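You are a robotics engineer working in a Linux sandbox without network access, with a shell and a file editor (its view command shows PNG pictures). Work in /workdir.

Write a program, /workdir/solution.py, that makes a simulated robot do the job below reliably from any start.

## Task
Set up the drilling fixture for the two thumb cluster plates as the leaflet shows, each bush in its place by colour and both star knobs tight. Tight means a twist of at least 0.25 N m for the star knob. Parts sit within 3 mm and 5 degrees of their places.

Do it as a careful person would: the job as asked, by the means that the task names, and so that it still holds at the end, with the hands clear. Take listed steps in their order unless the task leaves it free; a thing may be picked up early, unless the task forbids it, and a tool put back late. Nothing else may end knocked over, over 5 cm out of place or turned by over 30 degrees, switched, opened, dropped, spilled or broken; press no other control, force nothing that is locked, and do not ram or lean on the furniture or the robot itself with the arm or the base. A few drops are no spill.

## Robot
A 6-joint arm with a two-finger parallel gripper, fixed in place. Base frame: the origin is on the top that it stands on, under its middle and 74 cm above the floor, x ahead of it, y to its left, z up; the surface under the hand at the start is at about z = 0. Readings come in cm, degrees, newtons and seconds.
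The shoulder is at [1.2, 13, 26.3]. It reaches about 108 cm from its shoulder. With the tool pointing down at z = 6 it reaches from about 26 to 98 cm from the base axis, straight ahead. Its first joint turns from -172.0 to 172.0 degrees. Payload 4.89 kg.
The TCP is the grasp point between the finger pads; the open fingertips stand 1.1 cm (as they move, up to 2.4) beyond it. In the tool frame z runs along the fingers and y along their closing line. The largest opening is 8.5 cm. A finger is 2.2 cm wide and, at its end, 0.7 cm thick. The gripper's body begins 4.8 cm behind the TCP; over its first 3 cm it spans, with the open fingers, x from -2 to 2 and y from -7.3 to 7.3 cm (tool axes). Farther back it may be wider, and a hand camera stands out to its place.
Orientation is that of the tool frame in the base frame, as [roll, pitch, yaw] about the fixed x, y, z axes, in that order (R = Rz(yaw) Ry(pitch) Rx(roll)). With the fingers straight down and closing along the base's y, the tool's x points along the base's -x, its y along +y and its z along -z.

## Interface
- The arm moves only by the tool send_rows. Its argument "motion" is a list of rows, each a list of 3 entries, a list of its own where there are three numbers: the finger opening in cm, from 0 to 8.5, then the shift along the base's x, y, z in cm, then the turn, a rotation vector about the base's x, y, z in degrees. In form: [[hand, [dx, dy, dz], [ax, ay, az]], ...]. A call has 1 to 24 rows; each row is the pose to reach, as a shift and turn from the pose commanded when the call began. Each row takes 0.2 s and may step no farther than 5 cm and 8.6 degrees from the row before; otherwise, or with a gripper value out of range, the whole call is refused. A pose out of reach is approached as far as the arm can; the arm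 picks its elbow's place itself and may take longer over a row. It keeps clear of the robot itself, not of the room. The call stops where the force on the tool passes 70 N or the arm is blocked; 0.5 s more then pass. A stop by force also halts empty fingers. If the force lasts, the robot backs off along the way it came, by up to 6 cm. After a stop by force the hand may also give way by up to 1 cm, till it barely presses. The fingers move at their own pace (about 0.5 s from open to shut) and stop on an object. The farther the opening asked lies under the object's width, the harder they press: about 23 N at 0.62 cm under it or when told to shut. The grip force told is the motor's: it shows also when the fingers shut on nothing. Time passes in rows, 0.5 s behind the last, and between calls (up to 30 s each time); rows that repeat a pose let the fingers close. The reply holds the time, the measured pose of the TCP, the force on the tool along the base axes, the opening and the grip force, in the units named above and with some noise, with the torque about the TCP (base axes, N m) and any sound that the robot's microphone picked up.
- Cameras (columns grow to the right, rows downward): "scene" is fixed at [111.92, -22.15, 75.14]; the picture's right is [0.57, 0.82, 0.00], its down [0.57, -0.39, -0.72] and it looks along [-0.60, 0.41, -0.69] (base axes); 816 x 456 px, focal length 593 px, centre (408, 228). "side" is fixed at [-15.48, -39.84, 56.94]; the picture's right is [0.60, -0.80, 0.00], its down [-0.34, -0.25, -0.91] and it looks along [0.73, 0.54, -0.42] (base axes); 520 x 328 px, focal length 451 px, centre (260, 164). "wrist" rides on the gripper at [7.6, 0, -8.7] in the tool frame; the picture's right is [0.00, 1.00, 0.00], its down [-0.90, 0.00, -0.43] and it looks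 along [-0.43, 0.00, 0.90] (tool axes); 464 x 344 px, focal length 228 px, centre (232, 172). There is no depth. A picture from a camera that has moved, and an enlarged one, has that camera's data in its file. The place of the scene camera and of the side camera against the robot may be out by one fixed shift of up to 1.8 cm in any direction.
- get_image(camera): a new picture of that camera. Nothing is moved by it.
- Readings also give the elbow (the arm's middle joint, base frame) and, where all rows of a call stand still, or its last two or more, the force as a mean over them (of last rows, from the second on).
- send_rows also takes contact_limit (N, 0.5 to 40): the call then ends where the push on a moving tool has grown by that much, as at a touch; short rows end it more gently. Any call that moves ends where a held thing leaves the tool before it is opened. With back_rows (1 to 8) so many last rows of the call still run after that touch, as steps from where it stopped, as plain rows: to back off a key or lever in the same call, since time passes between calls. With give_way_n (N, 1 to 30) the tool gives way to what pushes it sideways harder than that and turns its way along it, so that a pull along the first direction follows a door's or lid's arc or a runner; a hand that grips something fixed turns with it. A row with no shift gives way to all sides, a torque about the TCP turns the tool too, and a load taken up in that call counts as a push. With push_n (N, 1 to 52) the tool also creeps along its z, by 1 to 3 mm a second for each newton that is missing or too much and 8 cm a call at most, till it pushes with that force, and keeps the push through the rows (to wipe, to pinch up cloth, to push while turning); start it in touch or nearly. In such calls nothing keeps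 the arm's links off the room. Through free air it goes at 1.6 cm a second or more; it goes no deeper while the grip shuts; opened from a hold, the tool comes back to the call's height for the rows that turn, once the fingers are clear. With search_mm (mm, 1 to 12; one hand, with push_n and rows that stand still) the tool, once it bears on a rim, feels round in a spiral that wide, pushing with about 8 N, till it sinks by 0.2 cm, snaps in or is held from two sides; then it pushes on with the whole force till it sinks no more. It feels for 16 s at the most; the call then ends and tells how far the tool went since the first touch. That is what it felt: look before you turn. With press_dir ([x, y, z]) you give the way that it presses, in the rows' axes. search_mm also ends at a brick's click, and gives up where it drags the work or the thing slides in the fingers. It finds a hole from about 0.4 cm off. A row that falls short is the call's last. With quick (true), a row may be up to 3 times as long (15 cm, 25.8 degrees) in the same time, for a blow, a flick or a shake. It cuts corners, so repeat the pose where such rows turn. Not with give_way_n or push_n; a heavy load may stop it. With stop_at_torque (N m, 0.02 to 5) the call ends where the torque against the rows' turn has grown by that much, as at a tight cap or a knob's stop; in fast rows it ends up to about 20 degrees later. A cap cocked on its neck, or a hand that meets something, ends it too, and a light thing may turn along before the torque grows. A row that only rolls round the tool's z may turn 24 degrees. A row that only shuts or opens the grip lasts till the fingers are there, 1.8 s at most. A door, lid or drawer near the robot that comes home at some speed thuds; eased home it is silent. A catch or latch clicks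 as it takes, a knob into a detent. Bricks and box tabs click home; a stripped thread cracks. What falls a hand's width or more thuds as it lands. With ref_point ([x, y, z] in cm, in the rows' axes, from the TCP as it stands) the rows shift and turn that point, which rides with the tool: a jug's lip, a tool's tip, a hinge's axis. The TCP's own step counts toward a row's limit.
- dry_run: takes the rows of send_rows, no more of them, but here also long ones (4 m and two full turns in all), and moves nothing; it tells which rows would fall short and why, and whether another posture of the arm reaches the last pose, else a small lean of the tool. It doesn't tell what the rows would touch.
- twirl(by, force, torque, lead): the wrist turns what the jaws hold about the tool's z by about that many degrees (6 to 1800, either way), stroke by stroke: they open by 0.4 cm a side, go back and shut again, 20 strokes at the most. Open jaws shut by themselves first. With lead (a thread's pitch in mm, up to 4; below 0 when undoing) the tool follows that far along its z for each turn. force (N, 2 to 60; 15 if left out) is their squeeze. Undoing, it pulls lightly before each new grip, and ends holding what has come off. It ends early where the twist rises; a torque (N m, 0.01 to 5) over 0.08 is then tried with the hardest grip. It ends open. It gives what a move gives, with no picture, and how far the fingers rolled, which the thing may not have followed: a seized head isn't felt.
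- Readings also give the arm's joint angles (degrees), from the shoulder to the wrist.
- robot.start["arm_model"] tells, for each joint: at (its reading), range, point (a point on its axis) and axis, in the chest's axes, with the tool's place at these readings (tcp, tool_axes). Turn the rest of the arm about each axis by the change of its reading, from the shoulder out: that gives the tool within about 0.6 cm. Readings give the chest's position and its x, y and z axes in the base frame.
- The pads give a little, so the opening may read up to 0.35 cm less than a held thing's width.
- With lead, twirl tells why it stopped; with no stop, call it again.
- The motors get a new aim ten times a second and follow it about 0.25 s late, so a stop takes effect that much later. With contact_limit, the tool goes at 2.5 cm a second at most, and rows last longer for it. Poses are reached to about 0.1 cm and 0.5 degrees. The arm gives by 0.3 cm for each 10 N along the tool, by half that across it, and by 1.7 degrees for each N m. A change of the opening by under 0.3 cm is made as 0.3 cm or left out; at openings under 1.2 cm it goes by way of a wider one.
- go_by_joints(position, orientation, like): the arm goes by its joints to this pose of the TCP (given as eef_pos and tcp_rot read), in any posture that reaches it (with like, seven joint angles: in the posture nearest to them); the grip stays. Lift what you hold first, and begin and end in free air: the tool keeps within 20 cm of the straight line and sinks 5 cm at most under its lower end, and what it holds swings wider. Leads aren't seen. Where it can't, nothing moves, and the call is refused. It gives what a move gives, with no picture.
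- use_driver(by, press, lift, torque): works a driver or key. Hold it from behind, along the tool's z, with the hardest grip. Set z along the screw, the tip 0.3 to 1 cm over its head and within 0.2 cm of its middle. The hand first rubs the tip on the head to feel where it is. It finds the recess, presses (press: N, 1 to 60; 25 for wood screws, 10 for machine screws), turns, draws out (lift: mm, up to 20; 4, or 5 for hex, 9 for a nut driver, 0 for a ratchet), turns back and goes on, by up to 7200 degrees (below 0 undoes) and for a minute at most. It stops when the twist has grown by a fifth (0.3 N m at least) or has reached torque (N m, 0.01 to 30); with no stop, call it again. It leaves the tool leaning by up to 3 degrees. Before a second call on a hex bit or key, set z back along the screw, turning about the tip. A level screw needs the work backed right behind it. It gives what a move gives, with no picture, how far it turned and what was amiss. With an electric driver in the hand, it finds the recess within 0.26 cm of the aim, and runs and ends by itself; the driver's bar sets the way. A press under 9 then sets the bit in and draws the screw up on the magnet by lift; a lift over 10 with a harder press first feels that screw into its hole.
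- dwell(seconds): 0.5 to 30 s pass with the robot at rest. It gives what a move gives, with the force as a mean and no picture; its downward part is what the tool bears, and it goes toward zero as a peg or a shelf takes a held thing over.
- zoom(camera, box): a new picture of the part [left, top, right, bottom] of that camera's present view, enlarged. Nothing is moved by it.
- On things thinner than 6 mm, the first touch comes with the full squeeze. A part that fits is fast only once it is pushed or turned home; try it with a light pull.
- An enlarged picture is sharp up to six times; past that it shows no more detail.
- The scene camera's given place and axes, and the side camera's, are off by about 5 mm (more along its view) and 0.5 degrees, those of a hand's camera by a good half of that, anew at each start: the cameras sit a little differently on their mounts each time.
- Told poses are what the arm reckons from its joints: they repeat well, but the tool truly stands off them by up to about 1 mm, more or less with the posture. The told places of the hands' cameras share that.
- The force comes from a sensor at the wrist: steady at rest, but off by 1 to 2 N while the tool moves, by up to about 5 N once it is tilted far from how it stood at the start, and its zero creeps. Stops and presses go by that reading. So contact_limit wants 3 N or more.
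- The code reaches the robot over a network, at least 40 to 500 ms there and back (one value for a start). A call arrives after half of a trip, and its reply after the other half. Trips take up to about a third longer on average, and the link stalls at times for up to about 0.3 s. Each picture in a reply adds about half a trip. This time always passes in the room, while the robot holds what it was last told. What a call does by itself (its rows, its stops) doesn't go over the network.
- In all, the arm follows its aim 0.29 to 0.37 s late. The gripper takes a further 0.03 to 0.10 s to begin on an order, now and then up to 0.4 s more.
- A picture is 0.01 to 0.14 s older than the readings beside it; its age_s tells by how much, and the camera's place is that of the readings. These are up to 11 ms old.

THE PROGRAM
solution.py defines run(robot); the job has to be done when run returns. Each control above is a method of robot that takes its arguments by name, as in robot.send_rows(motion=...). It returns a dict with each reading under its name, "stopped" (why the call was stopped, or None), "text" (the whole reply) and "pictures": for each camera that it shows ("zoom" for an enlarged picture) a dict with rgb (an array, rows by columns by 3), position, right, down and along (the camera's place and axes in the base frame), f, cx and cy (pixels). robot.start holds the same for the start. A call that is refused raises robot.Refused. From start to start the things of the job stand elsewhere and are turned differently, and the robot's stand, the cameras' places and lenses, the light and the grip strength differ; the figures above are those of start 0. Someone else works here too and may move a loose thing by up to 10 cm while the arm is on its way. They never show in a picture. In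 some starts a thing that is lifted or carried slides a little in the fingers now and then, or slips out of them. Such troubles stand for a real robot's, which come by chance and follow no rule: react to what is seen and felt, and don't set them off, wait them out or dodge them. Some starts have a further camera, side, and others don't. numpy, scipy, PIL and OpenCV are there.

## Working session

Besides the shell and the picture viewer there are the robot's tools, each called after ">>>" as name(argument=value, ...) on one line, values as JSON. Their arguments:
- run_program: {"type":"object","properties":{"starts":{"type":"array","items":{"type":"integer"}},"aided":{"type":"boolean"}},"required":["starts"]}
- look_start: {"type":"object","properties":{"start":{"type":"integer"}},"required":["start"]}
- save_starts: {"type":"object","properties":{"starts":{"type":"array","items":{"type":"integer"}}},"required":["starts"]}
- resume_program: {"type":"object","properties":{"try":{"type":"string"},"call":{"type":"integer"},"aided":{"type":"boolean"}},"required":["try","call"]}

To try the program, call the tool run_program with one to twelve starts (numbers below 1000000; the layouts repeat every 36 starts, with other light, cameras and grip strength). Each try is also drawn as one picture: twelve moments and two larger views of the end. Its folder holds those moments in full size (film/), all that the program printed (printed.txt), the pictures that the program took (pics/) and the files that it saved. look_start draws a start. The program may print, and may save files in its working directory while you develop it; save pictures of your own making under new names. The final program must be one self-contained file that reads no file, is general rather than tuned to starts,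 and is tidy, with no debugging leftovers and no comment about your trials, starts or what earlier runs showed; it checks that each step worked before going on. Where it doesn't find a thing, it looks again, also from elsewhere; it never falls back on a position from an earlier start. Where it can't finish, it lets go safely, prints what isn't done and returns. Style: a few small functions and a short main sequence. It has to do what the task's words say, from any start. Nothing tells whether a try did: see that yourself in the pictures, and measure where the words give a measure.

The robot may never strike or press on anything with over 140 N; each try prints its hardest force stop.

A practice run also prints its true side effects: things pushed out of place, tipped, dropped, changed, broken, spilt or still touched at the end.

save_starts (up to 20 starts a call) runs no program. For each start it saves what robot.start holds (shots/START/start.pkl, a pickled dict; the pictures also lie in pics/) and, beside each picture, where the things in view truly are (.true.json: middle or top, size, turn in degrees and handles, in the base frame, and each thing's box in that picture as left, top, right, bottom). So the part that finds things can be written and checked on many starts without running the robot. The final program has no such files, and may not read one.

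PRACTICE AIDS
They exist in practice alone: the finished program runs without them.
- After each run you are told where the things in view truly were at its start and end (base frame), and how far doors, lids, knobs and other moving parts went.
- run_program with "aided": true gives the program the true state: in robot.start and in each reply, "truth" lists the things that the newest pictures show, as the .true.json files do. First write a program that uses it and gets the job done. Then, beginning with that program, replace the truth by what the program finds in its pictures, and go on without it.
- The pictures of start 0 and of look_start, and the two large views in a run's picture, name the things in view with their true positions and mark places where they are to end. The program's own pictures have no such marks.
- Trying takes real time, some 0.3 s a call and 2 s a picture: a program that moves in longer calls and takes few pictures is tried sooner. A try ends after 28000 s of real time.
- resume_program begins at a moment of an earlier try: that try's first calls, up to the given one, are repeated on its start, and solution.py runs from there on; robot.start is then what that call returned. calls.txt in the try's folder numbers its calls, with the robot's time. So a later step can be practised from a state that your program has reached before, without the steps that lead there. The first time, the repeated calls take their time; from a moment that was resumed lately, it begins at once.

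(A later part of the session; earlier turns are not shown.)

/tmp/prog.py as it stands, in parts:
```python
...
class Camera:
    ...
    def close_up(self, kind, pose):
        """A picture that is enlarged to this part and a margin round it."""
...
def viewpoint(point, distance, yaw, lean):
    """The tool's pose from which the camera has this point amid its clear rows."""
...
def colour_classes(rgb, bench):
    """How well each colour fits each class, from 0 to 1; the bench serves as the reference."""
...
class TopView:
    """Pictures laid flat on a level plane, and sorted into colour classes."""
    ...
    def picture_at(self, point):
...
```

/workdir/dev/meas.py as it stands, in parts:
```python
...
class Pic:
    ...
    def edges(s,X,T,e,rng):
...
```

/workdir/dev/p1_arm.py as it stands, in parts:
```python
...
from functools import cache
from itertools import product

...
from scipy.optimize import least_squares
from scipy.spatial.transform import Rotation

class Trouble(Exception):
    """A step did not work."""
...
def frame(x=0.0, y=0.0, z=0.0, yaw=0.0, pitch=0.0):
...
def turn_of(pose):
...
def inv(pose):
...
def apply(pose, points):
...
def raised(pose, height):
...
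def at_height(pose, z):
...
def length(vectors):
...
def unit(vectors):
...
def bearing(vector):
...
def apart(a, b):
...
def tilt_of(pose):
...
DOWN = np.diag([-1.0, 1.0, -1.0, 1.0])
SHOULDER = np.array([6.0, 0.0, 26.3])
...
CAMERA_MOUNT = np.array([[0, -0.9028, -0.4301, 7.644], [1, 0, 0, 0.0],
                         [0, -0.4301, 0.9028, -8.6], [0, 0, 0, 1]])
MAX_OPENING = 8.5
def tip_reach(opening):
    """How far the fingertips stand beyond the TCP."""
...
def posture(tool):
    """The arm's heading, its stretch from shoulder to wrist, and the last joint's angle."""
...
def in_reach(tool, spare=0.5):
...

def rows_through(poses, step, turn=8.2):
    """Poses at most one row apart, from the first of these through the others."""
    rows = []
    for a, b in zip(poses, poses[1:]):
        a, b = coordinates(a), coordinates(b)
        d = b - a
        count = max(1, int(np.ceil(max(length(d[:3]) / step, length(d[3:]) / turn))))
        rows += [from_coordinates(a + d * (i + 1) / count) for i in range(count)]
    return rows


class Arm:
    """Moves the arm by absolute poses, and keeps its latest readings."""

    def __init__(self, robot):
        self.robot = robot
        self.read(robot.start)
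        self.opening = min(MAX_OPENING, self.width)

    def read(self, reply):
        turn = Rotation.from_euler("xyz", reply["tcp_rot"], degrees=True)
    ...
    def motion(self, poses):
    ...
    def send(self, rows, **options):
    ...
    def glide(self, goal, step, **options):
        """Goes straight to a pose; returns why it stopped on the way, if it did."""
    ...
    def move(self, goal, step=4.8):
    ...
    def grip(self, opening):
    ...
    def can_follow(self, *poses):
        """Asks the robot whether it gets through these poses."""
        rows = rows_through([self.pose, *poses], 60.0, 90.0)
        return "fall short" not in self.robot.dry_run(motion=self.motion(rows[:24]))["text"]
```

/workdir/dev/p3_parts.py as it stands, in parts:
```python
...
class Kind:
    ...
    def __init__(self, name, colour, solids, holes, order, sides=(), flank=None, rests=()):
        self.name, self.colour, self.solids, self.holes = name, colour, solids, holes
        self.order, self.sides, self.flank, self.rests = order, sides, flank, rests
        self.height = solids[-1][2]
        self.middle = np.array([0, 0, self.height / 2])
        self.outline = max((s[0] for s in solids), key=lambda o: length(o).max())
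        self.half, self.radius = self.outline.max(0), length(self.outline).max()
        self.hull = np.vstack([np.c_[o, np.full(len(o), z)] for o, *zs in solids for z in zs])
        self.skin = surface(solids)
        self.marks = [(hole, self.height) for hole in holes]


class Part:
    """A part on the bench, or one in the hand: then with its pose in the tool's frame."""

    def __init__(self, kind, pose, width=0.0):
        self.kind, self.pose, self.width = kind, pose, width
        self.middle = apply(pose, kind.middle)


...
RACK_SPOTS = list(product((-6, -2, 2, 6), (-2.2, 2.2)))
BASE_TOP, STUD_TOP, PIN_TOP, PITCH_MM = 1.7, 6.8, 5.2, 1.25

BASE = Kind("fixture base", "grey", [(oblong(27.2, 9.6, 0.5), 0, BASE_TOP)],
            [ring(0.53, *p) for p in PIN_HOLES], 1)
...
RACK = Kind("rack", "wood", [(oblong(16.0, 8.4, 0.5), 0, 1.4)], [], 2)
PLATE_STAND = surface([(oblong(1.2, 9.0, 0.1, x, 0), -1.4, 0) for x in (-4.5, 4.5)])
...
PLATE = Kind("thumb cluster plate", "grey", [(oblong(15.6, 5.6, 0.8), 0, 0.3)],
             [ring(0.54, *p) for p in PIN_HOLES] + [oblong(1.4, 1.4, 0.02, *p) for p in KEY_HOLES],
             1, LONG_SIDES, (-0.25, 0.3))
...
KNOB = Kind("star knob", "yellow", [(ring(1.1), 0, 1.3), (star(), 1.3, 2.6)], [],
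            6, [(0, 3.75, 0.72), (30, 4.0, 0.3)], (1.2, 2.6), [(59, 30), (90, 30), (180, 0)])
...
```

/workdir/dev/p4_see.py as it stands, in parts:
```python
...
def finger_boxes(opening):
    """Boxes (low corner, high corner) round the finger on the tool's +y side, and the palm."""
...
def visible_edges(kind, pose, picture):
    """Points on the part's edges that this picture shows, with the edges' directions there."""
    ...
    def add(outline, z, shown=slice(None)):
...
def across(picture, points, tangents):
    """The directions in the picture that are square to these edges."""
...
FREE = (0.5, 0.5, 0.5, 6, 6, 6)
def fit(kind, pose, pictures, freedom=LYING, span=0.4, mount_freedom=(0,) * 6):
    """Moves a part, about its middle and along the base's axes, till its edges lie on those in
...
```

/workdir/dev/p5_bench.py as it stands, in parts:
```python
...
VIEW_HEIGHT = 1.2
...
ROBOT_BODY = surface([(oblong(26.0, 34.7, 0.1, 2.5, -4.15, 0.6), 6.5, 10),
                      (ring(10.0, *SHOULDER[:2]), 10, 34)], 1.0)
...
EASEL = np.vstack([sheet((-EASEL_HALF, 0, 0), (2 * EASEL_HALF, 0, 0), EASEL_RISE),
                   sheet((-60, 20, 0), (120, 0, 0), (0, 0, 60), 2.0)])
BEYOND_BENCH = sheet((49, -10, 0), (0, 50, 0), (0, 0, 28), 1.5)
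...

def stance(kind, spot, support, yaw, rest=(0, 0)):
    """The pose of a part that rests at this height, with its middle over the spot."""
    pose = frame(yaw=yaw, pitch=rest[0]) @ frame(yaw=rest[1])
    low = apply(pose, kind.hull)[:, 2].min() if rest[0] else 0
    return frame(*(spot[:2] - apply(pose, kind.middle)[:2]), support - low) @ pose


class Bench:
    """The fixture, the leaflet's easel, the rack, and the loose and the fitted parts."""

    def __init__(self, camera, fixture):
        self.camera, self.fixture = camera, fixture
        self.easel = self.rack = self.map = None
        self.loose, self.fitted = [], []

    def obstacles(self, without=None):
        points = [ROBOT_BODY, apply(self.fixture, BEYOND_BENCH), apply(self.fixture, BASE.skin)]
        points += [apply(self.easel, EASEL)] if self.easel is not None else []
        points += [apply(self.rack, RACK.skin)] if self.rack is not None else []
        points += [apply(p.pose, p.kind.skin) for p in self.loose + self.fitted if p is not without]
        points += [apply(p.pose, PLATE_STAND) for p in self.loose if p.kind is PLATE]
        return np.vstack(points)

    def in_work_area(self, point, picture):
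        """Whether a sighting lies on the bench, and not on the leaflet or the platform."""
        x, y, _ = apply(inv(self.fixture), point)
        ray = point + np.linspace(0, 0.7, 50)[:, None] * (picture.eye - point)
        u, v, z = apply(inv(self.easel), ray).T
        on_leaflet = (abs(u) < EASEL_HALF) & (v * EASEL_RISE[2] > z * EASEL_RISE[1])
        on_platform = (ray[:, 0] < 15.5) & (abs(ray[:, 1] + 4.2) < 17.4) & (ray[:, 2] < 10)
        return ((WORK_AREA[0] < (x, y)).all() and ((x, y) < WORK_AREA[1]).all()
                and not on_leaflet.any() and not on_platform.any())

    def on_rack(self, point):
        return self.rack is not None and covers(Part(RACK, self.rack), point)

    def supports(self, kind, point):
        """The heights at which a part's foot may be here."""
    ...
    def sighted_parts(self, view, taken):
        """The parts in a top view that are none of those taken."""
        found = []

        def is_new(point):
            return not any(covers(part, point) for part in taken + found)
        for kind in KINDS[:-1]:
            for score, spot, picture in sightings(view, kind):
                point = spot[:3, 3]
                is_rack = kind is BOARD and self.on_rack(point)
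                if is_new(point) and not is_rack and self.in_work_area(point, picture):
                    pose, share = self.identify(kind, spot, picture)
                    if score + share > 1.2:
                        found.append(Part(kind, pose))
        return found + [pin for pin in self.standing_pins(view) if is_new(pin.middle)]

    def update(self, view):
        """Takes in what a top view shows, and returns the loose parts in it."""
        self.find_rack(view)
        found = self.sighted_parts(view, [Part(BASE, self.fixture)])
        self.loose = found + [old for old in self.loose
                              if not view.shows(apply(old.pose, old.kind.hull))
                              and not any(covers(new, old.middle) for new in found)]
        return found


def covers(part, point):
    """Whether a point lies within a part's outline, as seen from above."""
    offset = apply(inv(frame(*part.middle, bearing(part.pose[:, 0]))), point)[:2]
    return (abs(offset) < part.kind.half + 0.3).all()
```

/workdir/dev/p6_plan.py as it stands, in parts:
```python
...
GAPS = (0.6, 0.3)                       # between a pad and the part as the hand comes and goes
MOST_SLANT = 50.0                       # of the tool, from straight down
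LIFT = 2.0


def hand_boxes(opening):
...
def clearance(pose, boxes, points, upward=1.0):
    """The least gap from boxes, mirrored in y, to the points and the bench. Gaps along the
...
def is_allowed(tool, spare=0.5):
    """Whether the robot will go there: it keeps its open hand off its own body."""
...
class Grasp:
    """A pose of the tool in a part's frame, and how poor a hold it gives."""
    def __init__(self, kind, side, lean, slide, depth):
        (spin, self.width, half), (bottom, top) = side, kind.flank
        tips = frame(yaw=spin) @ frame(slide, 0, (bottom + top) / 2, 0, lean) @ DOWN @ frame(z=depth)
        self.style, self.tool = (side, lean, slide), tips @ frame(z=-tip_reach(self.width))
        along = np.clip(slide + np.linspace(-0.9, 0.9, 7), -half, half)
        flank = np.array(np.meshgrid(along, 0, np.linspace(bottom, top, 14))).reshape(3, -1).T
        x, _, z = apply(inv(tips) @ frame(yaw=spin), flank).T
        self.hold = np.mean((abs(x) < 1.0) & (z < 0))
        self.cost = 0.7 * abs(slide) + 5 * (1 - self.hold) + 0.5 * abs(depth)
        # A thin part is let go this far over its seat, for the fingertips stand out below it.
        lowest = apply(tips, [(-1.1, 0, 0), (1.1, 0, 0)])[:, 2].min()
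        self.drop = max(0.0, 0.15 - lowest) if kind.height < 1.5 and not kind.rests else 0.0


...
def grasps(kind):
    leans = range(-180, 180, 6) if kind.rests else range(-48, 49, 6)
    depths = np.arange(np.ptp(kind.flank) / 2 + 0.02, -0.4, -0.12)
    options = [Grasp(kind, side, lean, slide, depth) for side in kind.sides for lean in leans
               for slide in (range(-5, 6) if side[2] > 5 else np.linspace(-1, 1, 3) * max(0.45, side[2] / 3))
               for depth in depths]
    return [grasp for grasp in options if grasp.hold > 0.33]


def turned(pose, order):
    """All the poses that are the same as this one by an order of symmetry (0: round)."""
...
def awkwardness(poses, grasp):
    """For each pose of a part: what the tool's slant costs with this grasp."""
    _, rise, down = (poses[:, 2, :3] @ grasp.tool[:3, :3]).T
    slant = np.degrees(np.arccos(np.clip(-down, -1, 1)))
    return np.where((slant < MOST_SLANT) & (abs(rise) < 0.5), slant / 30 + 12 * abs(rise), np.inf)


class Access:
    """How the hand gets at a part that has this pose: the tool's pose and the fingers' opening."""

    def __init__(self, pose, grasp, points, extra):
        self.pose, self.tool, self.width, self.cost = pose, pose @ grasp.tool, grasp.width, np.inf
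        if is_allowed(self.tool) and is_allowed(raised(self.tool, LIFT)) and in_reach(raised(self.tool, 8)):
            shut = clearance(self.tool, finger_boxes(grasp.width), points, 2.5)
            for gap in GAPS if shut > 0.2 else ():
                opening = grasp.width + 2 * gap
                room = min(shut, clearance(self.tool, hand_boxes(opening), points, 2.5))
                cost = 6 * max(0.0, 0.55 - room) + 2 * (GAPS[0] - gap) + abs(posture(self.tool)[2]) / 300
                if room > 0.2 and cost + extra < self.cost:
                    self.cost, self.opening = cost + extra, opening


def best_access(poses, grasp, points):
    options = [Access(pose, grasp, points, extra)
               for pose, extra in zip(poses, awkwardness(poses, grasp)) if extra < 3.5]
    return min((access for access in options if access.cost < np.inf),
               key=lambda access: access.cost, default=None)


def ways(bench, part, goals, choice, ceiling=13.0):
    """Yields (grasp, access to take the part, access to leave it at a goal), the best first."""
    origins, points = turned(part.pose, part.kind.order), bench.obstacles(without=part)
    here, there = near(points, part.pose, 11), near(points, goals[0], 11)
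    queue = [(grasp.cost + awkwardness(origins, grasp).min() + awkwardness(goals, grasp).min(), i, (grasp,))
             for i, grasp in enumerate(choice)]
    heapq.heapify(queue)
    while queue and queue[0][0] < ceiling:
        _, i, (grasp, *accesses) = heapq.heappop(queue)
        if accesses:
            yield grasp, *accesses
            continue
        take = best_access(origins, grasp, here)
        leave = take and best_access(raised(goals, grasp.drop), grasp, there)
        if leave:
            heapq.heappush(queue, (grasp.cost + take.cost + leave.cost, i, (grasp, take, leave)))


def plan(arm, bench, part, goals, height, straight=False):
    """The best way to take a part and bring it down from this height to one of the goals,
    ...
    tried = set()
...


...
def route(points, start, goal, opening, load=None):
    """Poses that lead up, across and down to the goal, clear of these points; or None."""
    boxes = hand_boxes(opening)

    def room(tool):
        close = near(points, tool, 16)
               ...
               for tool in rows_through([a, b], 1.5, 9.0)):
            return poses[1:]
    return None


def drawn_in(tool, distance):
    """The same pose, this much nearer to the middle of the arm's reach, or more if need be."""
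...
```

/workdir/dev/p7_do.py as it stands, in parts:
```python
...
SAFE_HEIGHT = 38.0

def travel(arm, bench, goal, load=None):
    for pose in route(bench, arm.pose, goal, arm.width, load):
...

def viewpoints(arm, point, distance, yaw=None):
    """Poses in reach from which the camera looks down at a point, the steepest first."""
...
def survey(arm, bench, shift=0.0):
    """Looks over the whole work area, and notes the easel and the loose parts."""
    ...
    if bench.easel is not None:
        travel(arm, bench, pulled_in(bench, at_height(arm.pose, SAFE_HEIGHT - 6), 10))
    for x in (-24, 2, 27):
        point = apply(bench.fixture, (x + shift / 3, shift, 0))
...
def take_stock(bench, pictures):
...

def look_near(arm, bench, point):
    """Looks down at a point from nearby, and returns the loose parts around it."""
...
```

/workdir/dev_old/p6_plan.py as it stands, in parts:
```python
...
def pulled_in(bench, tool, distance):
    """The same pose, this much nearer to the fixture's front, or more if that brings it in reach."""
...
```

```bash
cd /workdir/dev; python3 - <<'EOF'
s=open('p1_arm.py').read()
s=s.replace('''        self.robot = robot
        self.read(robot.start)
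''','''        self.robot, self.load = robot, None
        self.read(robot.start)
''').replace('"""Moves the arm by absolute poses, and keeps its latest readings."""','"""Moves the arm by absolute poses, and keeps its latest readings and what it holds."""')
s=s.replace('''        rows = rows_through([self.pose, *poses], 60.0, 90.0)
        return "fall short" not in self.robot.dry_run(motion=self.motion(rows[:24]))["text"]
''','''        rows = rows_through([self.pose, *poses], 60.0, 60.0)
        try:
            return "fall short" not in self.robot.dry_run(motion=self.motion(rows))["text"]
        except self.robot.Refused:
            return False
''')
s=s.replace('''def rows_through(poses''','''def is_same(a, b):
    return length(a[:3, 3] - b[:3, 3]) < 0.15 and length(turn_of(a @ inv(b))) < 0.5


def rows_through(poses''')
open('p1_arm.py','w').write(s)

s=open('p3_parts.py').read()
s=s.replace('''    """A part on the bench, or one in the hand: then with its pose in the tool's frame."""

    def __init__(self, kind, pose, width=0.0):
        self.kind, self.pose, self.width = kind, pose, width
        self.middle = apply(pose, kind.middle)
''','''    """A part at a pose, and the share of its edges that a picture showed there."""

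    def __init__(self, kind, pose, share=1.0):
        self.kind, self.pose, self.share = kind, pose, share
        self.middle = apply(pose, kind.middle)
        self.span = np.ptp(apply(pose, kind.hull)[:, 2])


def stance(kind, spot, support, yaw, rest=(0, 0)):
    """The pose of a part that rests at this height, with its middle over the spot."""
    pose = frame(yaw=yaw, pitch=rest[0]) @ frame(yaw=rest[1])
    low = apply(pose, kind.hull)[:, 2].min() if rest[0] else 0
    return frame(*(spot[:2] - apply(pose, kind.middle)[:2]), support - low) @ pose
''')
s=s.replace('''        self.marks = [(hole, self.height) for hole in holes]
''','''        self.marks = [(hole, self.height) for hole in holes]
        self.core = np.array([(0.75 * x, 0.75 * y, (bottom + top) / 2) for outline, bottom, top in solids
                              for x, y in outline[::len(outline) // 8]])
''')
open('p3_parts.py','w').write(s)

s=open('p4_see.py').read()
s+='''

class Evidence:
    """What a picture has to say for a kind of part: edges by their direction, and colour."""

    def __init__(self, picture, kind, bench):
        self.picture, self.kind = picture, kind
        dx, dy = (cv2.Sobel(picture.smooth, -1, *order) / 8 for order in ((1, 0), (0, 1)))
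        slopes = np.array([length(dx * np.cos(a) + dy * np.sin(a)) for a in np.arange(8) * np.pi / 8])
        slopes = np.maximum(0, slopes - np.roll(slopes, 4, 0)).astype(np.float32)
        self.edges = slopes / (slopes + 2 * picture.grain)
        self.colour = colour_classes(cv2.GaussianBlur(picture.rgb, (0, 0), 1), bench)[kind.colour]

    @cache
    def maps(self, slack):
        """The edges, widened by so many pixels, with the colour as the last map."""
        disc = cv2.getStructuringElement(cv2.MORPH_ELLIPSE, (2 * slack + 1,) * 2)
        wide = [cv2.GaussianBlur(cv2.dilate(edges, disc), (0, 0), slack / 2) for edges in self.edges]
        return np.pad(wide + [self.colour], ((0, 0), (1, 1), (1, 1)), constant_values=0.15)

    def votes(self, pose, moves, slack):
        """How well the part would fit the picture after each of these moves from a pose."""
        picture, maps = self.picture, self.maps(slack)
        points, tangents = visible_edges(self.kind, pose, picture)
        if len(points) < 12:
            return np.zeros(len(moves))
        some = np.linspace(0, len(points) - 1, 70).astype(int)
        points = apply(pose, np.vstack([points[some], self.kind.core]))
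        normals = across(picture, points[:70], tangents[some] @ pose[:3, :3].T)
        layers = np.r_[np.round(bearing(normals.T) / 22.5).astype(int) % 8, [8] * len(self.kind.core)]
        x, y, z = np.moveaxis((picture.to_camera @ moves)[:, :3] @ np.c_[points, np.ones(len(points))].T, 1, 0)
        columns, rows = (np.clip(v / z * picture.focal + centre + 1.5, 0, size - 1).astype(int)
                         for v, centre, size in zip((x, y), picture.centre, maps.shape[:0:-1]))
        found = maps[layers, rows, columns]
        return found[:, :70].mean(1) + 0.25 * found[:, 70:].mean(1)


def moves_about(point, changes):
    """For each row of shift and turn about a point, the matrix that makes it."""
    moves = np.tile(np.eye(4), (len(changes), 1, 1))
    moves[:, :3, :3] = Rotation.from_rotvec(changes[:, 3:], degrees=True).as_matrix()
    moves[:, :3, 3] = point + changes[:, :3] - moves[:, :3, :3] @ point
    return moves


def rough_poses(kind, evidence, supports, count=12):
    """The likeliest poses of a part that rests, in any of its ways, on one of these points."""
    origin, found = supports.mean(0), []
    moves = moves_about(origin, np.c_[supports - origin, np.zeros_like(supports)])
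    for rest in [(0, 0), *kind.rests]:
        period = 360 if rest[0] % 180 else 360 // (kind.order or 360)
        for yaw in range(0, period, 6 if kind.radius > 5 else 12):
            pose = stance(kind, origin, origin[2], yaw, rest)
            votes = sum(e.votes(pose, moves, 5 if kind.radius > 5 else 2) for e in evidence)
            found += [(votes[i], moves[i] @ pose) for i in np.argsort(-votes)[:20]]
    poses = []
    for _, pose in sorted(found, key=lambda item: -item[0]):
        if len(poses) < count and not any(is_alike(kind, pose, other) for other in poses):
            poses.append(pose)
    return poses


def is_alike(kind, a, b):
    turn = length(turn_of(inv(a) @ b)) if kind.order == 1 else tilt_of(inv(a) @ b)
    return length(apply(a, kind.middle) - apply(b, kind.middle)) < 0.5 + kind.radius / 4 and turn < 22


def refine(kind, pose, evidence, may_tilt):
    """Improves a rough pose by ever narrower random trials, and then by a fit to the edges."""
    random, long = np.random.default_rng(0), kind.radius > 5
    spread = np.array([0.25, 0.25, 0.4, 14 * may_tilt, 14 * may_tilt, 8]) * np.repeat([1 + 1.5 * long, 1 - long / 3], 3)
    for slack in (5, 5, 5, 4, 4, 3, 3, 2, 2, 1) if long else (3, 3, 2, 2, 2, 1, 1):
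        changes, middle = random.normal(0, spread, (500, 6)), apply(pose, kind.middle)
        votes = sum(e.votes(pose, moves_about(middle, changes), slack) for e in evidence)
        best = changes[np.argsort(-votes)[:20]]
        pose, spread = moves_about(middle, best.mean(0)[None])[0] @ pose, 0.3 * spread + 0.7 * best.std(0)
    freedom = (0.3, 0.3, 0.3, 5 * may_tilt, 5 * may_tilt, 5)
    pose, share = fit(kind, pose, [e.picture for e in evidence], freedom, 0.2)
    votes = np.mean([e.votes(pose, np.eye(4)[None], 1) for e in evidence])
    return Part(kind, pose, share), share / 2 + votes - 0.05 * may_tilt
'''
open('p4_see.py','w').write(s)

s=open('p5_bench.py').read()
a=s.index('def stance('); b=s.index('class Bench:')
s=s[:a]+s[b:]
a=s.index('class Bench:'); b=s.index('    def in_work_area')
s=s[:a]+'''class Bench:
    """The fixture, the leaflet's easel, the rack, the plates' stand, and the parts.

    stray: the part that has last left the hand, at the pose where it is thought to be
    """

    def __init__(self, camera, fixture):
        self.camera, self.fixture = camera, fixture
        self.easel = self.rack = self.map = self.stray = None
        self.loose, self.fitted, self.slots = [], [], []

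    def obstacles(self, without=None):
        parts = [p for p in self.loose + self.fitted + [self.stray] if p is not None and p is not without]
        points = [ROBOT_BODY, apply(self.fixture, BEYOND_BENCH), apply(self.fixture, BASE.skin)]
        points += [apply(self.easel, EASEL)] if self.easel is not None else []
        points += [apply(self.rack, RACK.skin)] if self.rack is not None else []
        points += [apply(slot, PLATE_STAND) for slot in self.slots]
        return np.vstack(points + [apply(p.pose, p.kind.skin) for p in parts])

    def forget(self, part):
        self.loose, self.stray = [p for p in self.loose if p is not part], None

'''+s[b:]
s=s.replace("found.append(Part(kind, pose))","found.append(Part(kind, pose, share))")
s=s.replace('''                              and not any(covers(new, old.middle) for new in found)]
        return found
''','''                              and not any(covers(new, old.middle) for new in found)]
        for part in found:
            on_stand = part.kind is PLATE and part.pose[2, 3] > 1
            if on_stand and len(self.slots) < 2 and all(apart(part.pose, s) > 7 for s in self.slots):
                self.slots.append(part.pose)
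        return found

    def resting_points(self, kind, point):
        """Points all round this one, at the heights where something could bear such a part."""
        step = 0.6 if kind.radius > 5 else 0.3
        grid = np.array(list(product(np.arange(-10, 10.1, step), repeat=2))) + point[:2]
        known = self.obstacles(without=self.stray)
        known = known[(abs(known[:, :2] - point[:2]) < 19).all(1) & (known[:, 2] < 7)]
        heights = np.zeros((128, 128), np.float32)
        np.maximum.at(heights, tuple(np.round((known[:, :2] - point[:2]) / 0.3).astype(int).T + 64), known[:, 2])
        cells = tuple(np.round((grid - point[:2]) / 0.3).astype(int).T + 64)
        levels = [cv2.dilate(heights, np.ones((size, size)))[cells] for size in (2, int(kind.radius / 0.2))]
        levels += [0 * levels[0], (levels[0] + levels[1]) / 2][:1 + (kind.radius > 3)]
        points = np.unique(np.vstack([np.c_[grid, z.round(1)] for z in levels]), axis=0)
        return points[[not self.is_taken(p) for p in points + kind.middle]]

    def is_taken(self, point):
        return any(length(part.middle - point) < 0.9 for part in self.loose + self.fitted)

    def search(self, kind, point, pictures):
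        """A part near this point that is none of those known, however it lies; or None."""
        evidence = [Evidence(picture, kind, self.camera.bench) for picture in pictures]
        results = [refine(kind, pose, evidence, may_tilt) for may_tilt in (False, True)
                   for pose in rough_poses(kind, evidence, self.resting_points(kind, point))]
        results = [(part, merit) for part, merit in results if not self.is_taken(part.middle)]
        part, merit = max(results, key=lambda result: result[1], default=(None, 0))
        return part if merit > 0.85 else None

    def odd_spots(self, kind):
        """Places in the map with something of this part's size that is not known."""
        count, _, stats, centres = cv2.connectedComponentsWithStats(
            (self.map.seen - self.map.classes["bench"] > 0.5).astype(np.uint8))
        areas = stats[:, cv2.CC_STAT_AREA] / self.map.scale ** 2 / (kind.half[0] * max(kind.half[1], kind.height))
        spots = self.map.points(centres[(areas > 0.8) & (areas < 10)])
        return [spot for spot in spots if self.in_work_area(spot, self.map.picture_at(spot) or self.map.pictures[0])
                and all(length((spot - part.middle)[:2]) > 2.5 for part in self.loose)]
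''')
s=s.replace('''        results = [refine(kind, pose, evidence, may_tilt) for may_tilt in (False, True)
                   for pose in rough_poses(kind, evidence, self.resting_points(kind, point))]
''','''        poses = rough_poses(kind, evidence, self.resting_points(kind, point))
        results = [refine(kind, pose, evidence, may_tilt) for pose in poses for may_tilt in (False, True)]
''')
s=s.replace('''        return points[[not self.is_taken(p) for p in points + kind.middle]]

    def is_taken(self, point):
        return any(length(part.middle - point) < 0.9 for part in self.loose + self.fitted)
''','''        return points[~self.is_taken(points + kind.middle)]

    def is_taken(self, points):
        """Whether a known part has its middle there."""
        middles = np.reshape([part.middle for part in self.loose + self.fitted], (-1, 3))
        return (length(points[..., None, :] - middles) < 0.9).any(-1)
''')
open('p5_bench.py','w').write(s)

s=open('p6_plan.py').read()
s=s.replace('''    options = [Grasp(kind, side, lean, slide, depth) for side in kind.sides for lean in leans
               for slide in (range(-5, 6) if side[2] > 5 else np.linspace(-1, 1, 3) * max(0.45, side[2] / 3))
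               for depth in depths]''','''    slides = range(-5, 6) if kind.radius > 5 else np.linspace(-0.9, 0.9, 5)
    options = [Grasp(kind, *choice) for choice in product(kind.sides, leans, slides, depths)]''')
s=s.replace("if kind.height < 1.5 and not kind.rests else 0.0","if not kind.rests else 0.0")
a=s.index('class Access:'); b=s.index('def ways(')
s=s[:a]+'''class Access:
    """How the hand gets at a part that has this pose: the tool's pose and the fingers' opening."""

    def __init__(self, pose, grasp, points, least_cost):
        self.pose, self.tool, self.width, self.cost = pose, pose @ grasp.tool, grasp.width, np.inf
        if is_allowed(self.tool) and is_allowed(raised(self.tool, LIFT)) and in_reach(raised(self.tool, 8)):
            shut = clearance(self.tool, finger_boxes(grasp.width), points, 2.5)
            for gap in GAPS if shut > 0.2 else ():
                opening = grasp.width + 2 * gap
                room = min(shut, clearance(self.tool, hand_boxes(opening), points, 2.5))
                cost = least_cost + 6 * max(0.0, 0.55 - room) + 2 * (GAPS[0] - gap)
                if room > 0.2 and cost < self.cost:
                    self.cost, self.opening = cost, opening


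def best_access(poses, grasp, points):
    costs, best = awkwardness(poses, grasp), None
    for i in np.flatnonzero(costs < 9):
        costs[i] += abs(posture(poses[i] @ grasp.tool)[2]) / 300
    for i in np.argsort(costs):
        if costs[i] >= (best.cost if best else 9):
            break
        access = Access(poses[i], grasp, points, costs[i])
        best = access if access.cost < (best.cost if best else np.inf) else best
    return best


'''+s[b:]
s=s.replace('''    """For each pose of a part: what the tool's slant costs with this grasp."""
    _, rise, down = (poses[:, 2, :3] @ grasp.tool[:3, :3]).T
    slant = np.degrees(np.arccos(np.clip(-down, -1, 1)))
    return np.where((slant < MOST_SLANT) & (abs(rise) < 0.5), slant / 30 + 12 * abs(rise), np.inf)
''','''    """For each pose of a part: the cost of a slanting tool, of pads that are not level with each
    other, and of a camera that hangs low."""
    ahead, aside, along, height = (poses[:, 2] @ grasp.tool).T
    slant = np.degrees(np.arccos(np.clip(-along, -1, 1)))
    cost = slant / 30 + 8 * abs(aside) + 0.3 * np.maximum(0, 8 - (height + 9.9 * ahead - 8 * along))
    return np.where((slant < MOST_SLANT) & (abs(aside) < 0.55), cost, np.inf)
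''')
a=s.index('def plan('); b=s.index('    boxes = hand_boxes(opening)\n\n    def room')
s=s[:a]+'''class Load:
    """A part in the hand: its pose in the tool's frame, and how it was taken."""

    def __init__(self, kind, pose, take):
        self.kind, self.pose, self.take = kind, pose, take


def plan(arm, bench, part, goals, height, straight=False, ceiling=13.0):
    """The best way to take a part and bring it down from this height to one of the goals,
    that the arm can follow: (access to take it, access to leave it), or None."""
    choice = [grasp for grasp in grasps(part.kind) if grasp.style[1] == 0 or not straight]
    points, tried = bench.obstacles(without=part), set()
    for grasp, take, leave in ways(points, part, goals, choice, ceiling):
        if grasp.style not in tried:
            tried.add(grasp.style)
            load, lifted = Load(part.kind, inv(grasp.tool), take), raised(take.tool, LIFT)
            come = next(routes(bench.obstacles(), arm.pose, hover(take.tool, part), take.opening), None)
            carry = come and next(routes(points, lifted, raised(leave.tool, height), take.width, load), None)
            if carry and arm.can_follow(*come, take.tool, lifted, *carry, leave.tool):
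                return take, leave
        if len(tried) > 15:
            break
    return None


def hover(tool, part, margin=1.0):
    """The tool's pose, drawn up along its pads till the fingertips are clear of the part."""
    up = unit(np.array([0, 0, 1]) - tool[2, 1] * tool[:3, 1])
    return frame(*up * (min(part.span, 2 * part.kind.height + 1) + margin)) @ tool


def routes(points, start, goal, opening, load=None):
    """Yields lists of poses that lead up, across and down to the goal, clear of these points."""
'''+s[b:]
s=s.replace('''def ways(bench, part, goals, choice, ceiling=13.0):''','''def ways(points, part, goals, choice, ceiling):''').replace('''    origins, points = turned(part.pose, part.kind.order), bench.obstacles(without=part)
''','''    origins = turned(part.pose, part.kind.order)
''')
s=s.replace('''            return poses[1:]
    return None
''','''            yield [b for a, b in zip(poses, poses[1:]) if not is_same(a, b)] or [goal]
''')
s+='''

def free_spots(bench, part):
    """Places on the bare bench, within easy reach, where a part can be set down."""
    bare = cv2.distanceTransform((bench.map.classes["bench"] > 0.5).astype(np.uint8), cv2.DIST_L2, 5)
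    spots = bench.map.points(np.argwhere(bare > 6 * bench.map.scale)[::7, ::-1]) * (1, 1, 0)
    spots = spots[abs(length(spots - SHOULDER * (1, 1, 0)) - 56) < 18]
    gaps = cKDTree(bench.obstacles(without=part)[:, :2]).query(spots[:, :2])[0]
    cost = length(spots - part.middle) + length(spots - bench.fixture[:3, 3]) + 20 * np.maximum(0, 11 - gaps)
    cost[gaps < part.kind.radius + 1.5] = np.inf
    for _ in range(3):
        if cost.min(initial=np.inf) < np.inf:
            spot = spots[cost.argmin()]
            cost[length(spots - spot) < 8] = np.inf
            yield spot


def waysides(bench, part):
    """Yields sets of poses in which a part could be set down so that it is better to take."""
    kind = part.kind
    rests = [(0, 0)] + [rest for rest in kind.rests if rest[0] < min(100, tilt_of(part.pose) + 10)]
    for spot, rest in product(list(free_spots(bench, part)), rests):
        yaws = bearing(bench.fixture[:, 0]) + np.array((-90, 90) if kind.order == 1 else range(0, 360, 15))
        yield np.array([stance(kind, spot, 0, yaw, rest) for yaw in yaws])


def pushes(bench, plate):
    """Yields the tool's first and last pose for sliding a plate toward the middle of its stand,
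    with both fingers behind its long edge."""
    middle = apply(inv(plate.pose), np.mean([slot[:3, 3] for slot in bench.slots], axis=0))
    ahead = plate.pose @ frame(yaw=90 * np.sign(middle[1]))
    points = bench.obstacles(without=plate)
    for lean, turn in product(range(12, 50, 6), (0, 180)) if 3 < abs(middle[1]) < 6 else ():
        sine, cosine = np.sin(np.radians(lean)), np.cos(np.radians(lean))
        tips = frame(-3.3 - 1.1 * cosine - 0.9 * sine / cosine, 0, 1.1 * sine - 0.6, 0, lean)
        first = ahead @ tips @ frame(yaw=turn) @ DOWN @ frame(z=-tip_reach(PUSH_OPENING))
        last = frame(*ahead[:3, 0] * 6.0) @ first
        if all(is_allowed(tool) and clearance(tool, hand_boxes(PUSH_OPENING), points) > 0.3
               for tool in (hover(first, plate), first, last)):
            yield first, last
'''
s=s.replace("LIFT = 2.0\n","LIFT = 2.0\nPUSH_OPENING = 3.5\n")
open('p6_plan.py','w').write(s)
s=open('p1_arm.py').read().replace("from scipy.spatial.transform","from scipy.spatial import cKDTree\nfrom scipy.spatial.transform").replace("import product","import islice, product"); open('p1_arm.py','w').write(s)

s=open('p7_do.py').read()
a=s.index('def travel('); b=s.index('def viewpoints(')
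s=s[:a]+'''def go_to(arm, bench, goal):
    """Goes to a pose, round whatever is in the way; False if there is no such way."""
    for path in islice(routes(bench.obstacles(), arm.pose, goal, arm.width, arm.load), 4):
        if arm.can_follow(*path):
            for pose in path:
                arm.move(pose, 4.8 if arm.load is None else 3.5)
            return True
    return False


def travel(arm, bench, goal):
    if not go_to(arm, bench, goal):
        raise Trouble("there is no clear way")


def withdraw(arm, bench):
    """Takes the hand up to a pose high in front of the fixture."""
    travel(arm, bench, drawn_in(bench.fixture @ frame(0, -8, SAFE_HEIGHT - 6) @ DOWN, 0))


'''+s[b:]
s=s.replace("        travel(arm, bench, pulled_in(bench, at_height(arm.pose, SAFE_HEIGHT - 6), 10))\n","        withdraw(arm, bench)\n")
a=s.index('def look_near(')
s=s[:a]+'''def has_room(bench, tool):
    return is_allowed(tool, 1.5) and clearance(tool, hand_boxes(MAX_OPENING), bench.obstacles()) > 2


def look_near(arm, bench, point):
    """Looks down at a point from nearby, and returns the loose parts around it."""
    for tool in viewpoints(arm, point, 30):
        if has_room(bench, tool) and go_to(arm, bench, tool):
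            centre = frame(point[0], point[1], VIEW_HEIGHT)
            return bench.update(TopView([bench.camera.ahead()], bench.camera.bench, centre, (36, 36), 6))
    return []


def look_around(arm, bench, point):
    """Pictures of a point's surroundings from three sides."""
    outward, pictures = bearing(point - SHOULDER), []
    tools = [viewpoint(point, 28, outward + turn, lean)
             for turn, lean in product(range(-90, 91, 30), (-32, -22, -12, 8, 26))]
    tools = [tool for tool in tools if has_room(bench, tool)]

    def merit(tool):
        eye = (tool @ CAMERA_MOUNT)[:3, 3]
        spread = min([length(eye - picture.eye) for picture in pictures] + [15])
        return spread - abs(length((eye - point)[:2]) - 9) / 2 - length(turn_of(tool @ inv(arm.pose))) / 60
    while tools and len(pictures) < 3:
        if go_to(arm, bench, tools.pop(int(np.argmax([merit(tool) for tool in tools])))):
            pictures.append(bench.camera.ahead())
    return pictures


def hunt(arm, bench, kind, point):
    """Searches round a point for a part that may lie anyhow and on anything; it is the stray then."""
    point = np.array([point[0], point[1], 2.0])
    arm.grip(MAX_OPENING)
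    pictures = look_around(arm, bench, point)
    bench.stray = bench.search(kind, point, pictures) if len(pictures) > 1 else None
    return bench.stray


def known_parts(arm, bench, kind):
    """Yields the known loose parts of a kind, each one just seen from nearby."""
    known = [part.middle for part in bench.loose if part.kind is kind]
    for point in sorted(known, key=lambda p: length(p - bench.fixture[:3, 3])):
        found = [part for part in look_near(arm, bench, point) if part.kind is kind]
        part = min(found, key=lambda part: length(part.middle - point), default=None)
        if part is not None and part.share < 0.65:
            bench.forget(part)
            part = hunt(arm, bench, kind, part.middle)
        if part is not None:
            yield part


def locate(arm, bench, kind):
    """Yields parts of a kind: the stray first, then those known, then what a new search finds."""
    if bench.stray is not None and hunt(arm, bench, kind, bench.stray.middle):
        yield bench.stray
    yield from known_parts(arm, bench, kind)
    for shift in (0.0, -9.0, 6.0):
        take_stock(bench, survey(arm, bench, shift))
        yield from known_parts(arm, bench, kind)
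        spots = list(apply(bench.fixture, [(-8, 0, 0), (8, 0, 0), (26, 0, 0)])) if shift < 0 else []
        for spot in bench.odd_spots(kind)[:3] + spots:
            if hunt(arm, bench, kind, spot):
                yield bench.stray


# ---------------------------------------------------------------- handling

def lower(arm, tool, force, step=0.3):
    """Goes down to a pose or till it touches; returns the height that is still missing."""
    arm.glide(tool, step, contact_limit=force)
    return arm.pose[2, 3] - tool[2, 3]


def is_holding(arm):
    return arm.load is not None and abs(arm.width - arm.load.take.width + 0.1) < 0.4


def check_hold(arm):
    if not is_holding(arm):
        raise Trouble(f"the {arm.load.kind.name} is not in the hand")


def pick(arm, bench, part, take):
    """Takes a part and lifts it clear."""
    kind = part.kind
    arm.opening = min(MAX_OPENING, take.opening + 2.0)
    travel(arm, bench, hover(take.tool, part))
    may_turn = kind.order > 0 or 10 < tilt_of(part.pose) < 170
    pose, share = fit(kind, take.pose, [bench.camera.close_up(kind, take.pose)],
                      (1, 1, 0, 0, 0, 10 * may_turn), 0.5)
    if share < (0.45 if apart(pose, take.pose) < 0.25 else 0.68):
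        raise Trouble(f"the {kind.name} is no longer where it was")
    bench.forget(part)
    bench.stray = Part(kind, pose)
    tool = pose @ inv(take.pose) @ take.tool
    arm.opening = take.opening
    arm.move(hover(tool, part, 0.7))
    if lower(arm, tool, 6, 0.45) > 0.15:
        raise Trouble(f"the fingers met something beside the {kind.name}")
    arm.grip(0.0)
    arm.load, bench.stray = Load(kind, inv(arm.pose) @ pose, take), None
    check_hold(arm)
    arm.move(raised(arm.pose, LIFT), 0.7)


def look_in_hand(arm, bench):
    """Measures how the part sits in the hand now."""
    load, kind = arm.load, arm.load.kind
    check_hold(arm)
    picture = bench.camera.close_up(kind, arm.pose @ load.pose)
    guess = picture.tool @ load.pose
    pose, share = fit(kind, guess, [picture], (0.3, 0.3, 0, 0, 0, 3 * bool(kind.order)), 0.3)
    slid, slid_share = fit(kind, guess, [picture], FREE, 0.8)
    if slid_share > share + (0.25 if share > 0.55 else 0.1):
        pose, share = slid, slid_share
    if share > 0.45:
        load.pose = inv(picture.tool) @ pose


def line_up(arm, bench, goal, entry):
    """Holds the part just over its pin or hole; returns the tool's pose for its seat."""
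    look_in_hand(arm, bench)
    tool = goal @ inv(arm.load.pose)
    for _ in range(2):
        arm.move(raised(tool, entry + 0.5 - goal[2, 3]))
    return tool


def seat(arm, bench, goal, entry):
    """Lowers the held part over its pin or into its hole."""
    for _ in range(3):
        tool = line_up(arm, bench, goal, entry)
        if lower(arm, raised(tool, -0.1), 8) > 0.35 and is_holding(arm):
            arm.send([arm.pose] * 3, push_n=10, search_mm=4, press_dir=[0, 0, -1])
        check_hold(arm)
        if arm.pose[2, 3] - tool[2, 3] < np.clip((entry - goal[2, 3]) / 2, 0.25, 0.8):
            return
        arm.move(at_height(arm.pose, tool[2, 3] + entry + 0.8 - goal[2, 3]), 0.7)
    raise Trouble(f"the {arm.load.kind.name} does not go into its place")


def tighten(arm, bench, goal):
    """Screws the held knob down on its stud till it is tight."""
    tool = line_up(arm, bench, goal, STUD_TOP)
    lower(arm, tool, 5, 0.2)
    check_hold(arm)
    for _ in range(6):
        arm.read(arm.robot.twirl(by=1800, force=20, torque=KNOB_TORQUE, lead=PITCH_MM))
        if "torque asked for" in arm.text and arm.pose[2, 3] - tool[2, 3] < 0.6:
            return
        if "torque asked for" in arm.text or arm.pose[2, 3] < tool[2, 3] - 0.8:
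            break
    for _ in range(4):
        arm.read(arm.robot.twirl(by=-1800, force=20, torque=2 * KNOB_TORQUE, lead=-PITCH_MM))
        if is_holding(arm) or arm.pose[2, 3] > tool[2, 3] + 2.0:
            break
    raise Trouble("the star knob does not run down to its seat")


def let_go(arm, bench, opening):
    """Opens the fingers and draws them clear. What they held is the stray then."""
    if arm.load is not None:
        bench.stray, arm.load = Part(arm.load.kind, arm.pose @ arm.load.pose), None
    arm.grip(opening)
    arm.glide(raised(arm.pose, 4.0), 1.5, contact_limit=None)


def set_down(arm, bench, access):
    tool = access.pose @ inv(arm.load.pose)
    travel(arm, bench, raised(tool, LIFT))
    lower(arm, raised(tool, -0.1), 4)
    let_go(arm, bench, access.opening)


def free_hand(arm, bench):
    """After a trouble: a part that is still held goes back to where it was taken."""
    try:
        if is_holding(arm):
            return set_down(arm, bench, arm.load.take)
    except Trouble:
        if is_holding(arm):
            lower(arm, at_height(arm.pose, 0), 4)
    return let_go(arm, bench, max(arm.width, 1.0) + 0.6)


def slide_along_stand(arm, bench, plate):
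    """Slides a plate along its stand, away from where the hand has no room to take it."""
    for first, last in pushes(bench, plate):
        arm.grip(PUSH_OPENING)
        if arm.can_follow(raised(last, 8), hover(first, plate), first, last) and go_to(arm, bench, hover(first, plate)):
            bench.forget(plate)
            bench.stray = plate
            if lower(arm, first, 6) > 0.15 or arm.glide(last, 0.5, contact_limit=10):
                raise Trouble("the plate does not slide")
            bench.stray = Part(PLATE, last @ inv(first) @ plate.pose)
            arm.move(frame(*(first - last)[:3, 3] / 10) @ hover(last, plate, 2.0), 1.0)
            return True
    return False


def make_handy(arm, bench, part):
    """Brings a part to where, or into the way in which, it can be taken for fitting."""
    if part.kind is PLATE and len(bench.slots) == 2 and slide_along_stand(arm, bench, part):
        return True
    for goals in waysides(bench, part):
        way = plan(arm, bench, part, goals, LIFT)
        if way is not None:
            pick(arm, bench, part, way[0])
            set_down(arm, bench, way[1])
            return True
    return False


def bring(arm, bench, kind, goal, entry):
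    """Brings a part of this kind to its place, or at least to where it can be taken better."""
    goals, height = turned(goal, 0 if kind is KNOB else kind.order), entry + 1.2 - goal[2, 3]
    for part in locate(arm, bench, kind):
        way = plan(arm, bench, part, goals, height, kind is KNOB, 8.0)
        if way is None and make_handy(arm, bench, part):
            return
        way = way or plan(arm, bench, part, goals, height, kind is KNOB)
        if way is not None:
            take, leave = way
            pick(arm, bench, part, take)
            travel(arm, bench, at_height(leave.pose, entry + 1.2) @ inv(arm.load.pose))
            if kind is KNOB:
                tighten(arm, bench, leave.pose)
            else:
                seat(arm, bench, leave.pose, entry)
            return let_go(arm, bench, leave.opening)
    raise Trouble(f"no {kind.name} was found that can be taken")


def is_fitted(bench, goal):
    """Whether the part that has just left the hand is seen in its place."""
    part = bench.stray
    if part is None or apart(part.pose, goal) > 0.8:
        return False
    picture = bench.camera.close_up(part.kind, goal)
    poses = [goal @ frame(yaw=yaw) for yaw in (range(0, 60, 10) if part.kind is KNOB else (0,))]
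    pose, share = max((fit(part.kind, pose, [picture]) for pose in poses), key=lambda result: result[1])
    return share > 0.45 and apart(pose, goal) < 0.45
'''
s=s.replace("arm.glide(raised(arm.pose, 4.0), 1.5, contact_limit=None)","arm.glide(raised(arm.pose, 4.0), 1.5)")
open('p7_do.py','w').write(s)
s=open('p3_parts.py').read().replace("PITCH_MM = 1.7, 6.8, 5.2, 1.25","PITCH_MM = 1.7, 6.8, 5.2, 1.25\nKNOB_TORQUE = 0.4"); open('p3_parts.py','w').write(s)
EOF
grep -h "twirl" ../runs/013_start1/log.txt | cut -c1-420; grep -h -B1 -m1 twirl ../runs/013_start{1,2,3}/log.txt | grep lower; grep -h "torque asked" ../runs/013_start*/log.txt | sed 's/.*\. \[/[/' | cut -c1-60; grep -h "plan star" ../runs/013_start1/log.txt | cut -c1-200;  grep -h "is_fitted" ../runs/013_*/log.txt | awk '{for(i=1;i<NF;i++) if($i=="share"){k=$(i-1); v=$(i+1); if(!(k in m)||v<m[k])m[k]=v}} END{for(k in m)print k,m[k]}'
```

```text
 587.3 c421      twirl {'by': 1800, 'force': 20, 'torque': 0.4, 'lead': 1.25} | fingers rolled: 1050.0 strokes: 7 [-9.78 -0.01  9.47] [-0.3 -0.2 -0.7] w 5.68 []
 652.6 c422      twirl {'by': 1800, 'force': 20, 'torque': 0.4, 'lead': 1.25} | fingers rolled: 900.0 strokes: 6 [-9.75  0.03  9.22] [ 0.1 -0.2 -1.4] w 5.68 []
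 662.2 c423      twirl {'by': 1800, 'force': 20, 'torque': 0.4, 'lead': 1.25} | stops so far: 1, the hardest at 70 N stopped: the force on the tool passed its limit at 70 N (the readings are from after the stop); the commanded pose is now the measured one fingers rolled: 0.0 strokes: 0 [-9.74  0.05  9.21] [ 0.3  0.  -0.6] w 3.76 []
 689.8 c424      twirl {'by': 1800, 'force': 20, 'torque': 0.4, 'lead': 1.25} | stops so far: 1, the hardest at 70 N fingers rolled: 225.0 strokes: 4 stopped: the twist at the wrist rose to the torque asked for [-9.72  0.02  9.09] [ 0.7  0.4 -0.4] w 5.72 []
 786.7 c448      twirl {'by': 1800, 'force': 20, 'torque': 0.4, 'lead': 1.25} | stops so far: 1, the hardest at 70 N fingers rolled: 1050.0 strokes: 7 [9.8  0.01 9.68] [-0.5  0.4  0. ] w 5.68 []
 852.2 c449      twirl {'by': 1800, 'force': 20, 'torque': 0.4, 'lead': 1.25} | stops so far: 1, the hardest at 70 N fingers rolled: 900.0 strokes: 6 [9.85 0.04 9.45] [ 0.4  0.1 -0.8] w 5.68 []
 888.1 c450      twirl {'by': 1800, 'force': 20, 'torque': 0.4, 'lead': 1.25} | stops so far: 1, the hardest at 70 N fingers rolled: 225.0 strokes: 4 stopped: the twist at the wrist rose to the torque asked for [9.86 0.01 9.32] [ 1.3 -0.3 -0.2] w 5.68 []
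 518.0 c420      lower missing 0.79 w 3.80
 461.9 c385      lower missing 0.79 w 3.81
 536.5 c390      lower missing 0.76 w 3.80
 689.8 c424      twirl {'by': 1800, 'force': 20, 'torque': 0
 888.1 c450      twirl {'by': 1800, 'force': 20, 'torque': 0
 672.8 c397      twirl {'by': 1800, 'force': 20, 'torque': 0
 902.0 c441      twirl {'by': 1800, 'force': 20, 'torque': 0
 625.1 c388      twirl {'by': 1800, 'force': 20, 'torque': 0
 817.2 c414      twirl {'by': 1800, 'force': 20, 'torque': 0
 704.1 c393      twirl {'by': 1800, 'force': 20, 'torque': 0
 908.1 c418      twirl {'by': 1800, 'force': 20, 'torque': 0
 699.9 c381      twirl {'by': 1800, 'force': 20, 'torque': 0
 901.4 c406      twirl {'by': 1800, 'force': 20, 'torque': 0
 802.1 c401      twirl {'by': 1800, 'force': 20, 'torque': 0
1037.4 c446      twirl {'by': 1800, 'force': 20, 'torque': 0
 495.9 c406    plan star knob [30.62  8.72  0.  ] tilt 0 cpu 0.1 dry 0 cost 0.4 lean 0 hold 1.00 drop 0.00 tool [0.   0.   3.44] take 0.0/4.95 leave 0.0/4.95
 698.4 c432    plan star knob [34.73 15.9   0.  ] tilt 0 cpu 0.0 dry 0 cost 0.4 lean 0 hold 1.00 drop 0.00 tool [0.   0.   3.44] take 0.0/4.95 leave 0.0/4.95
template 0.91
washer 0.67
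board 0.74
plate 0.87
bush 0.83
strap 0.68
pin 0.74
knob 0.17
```

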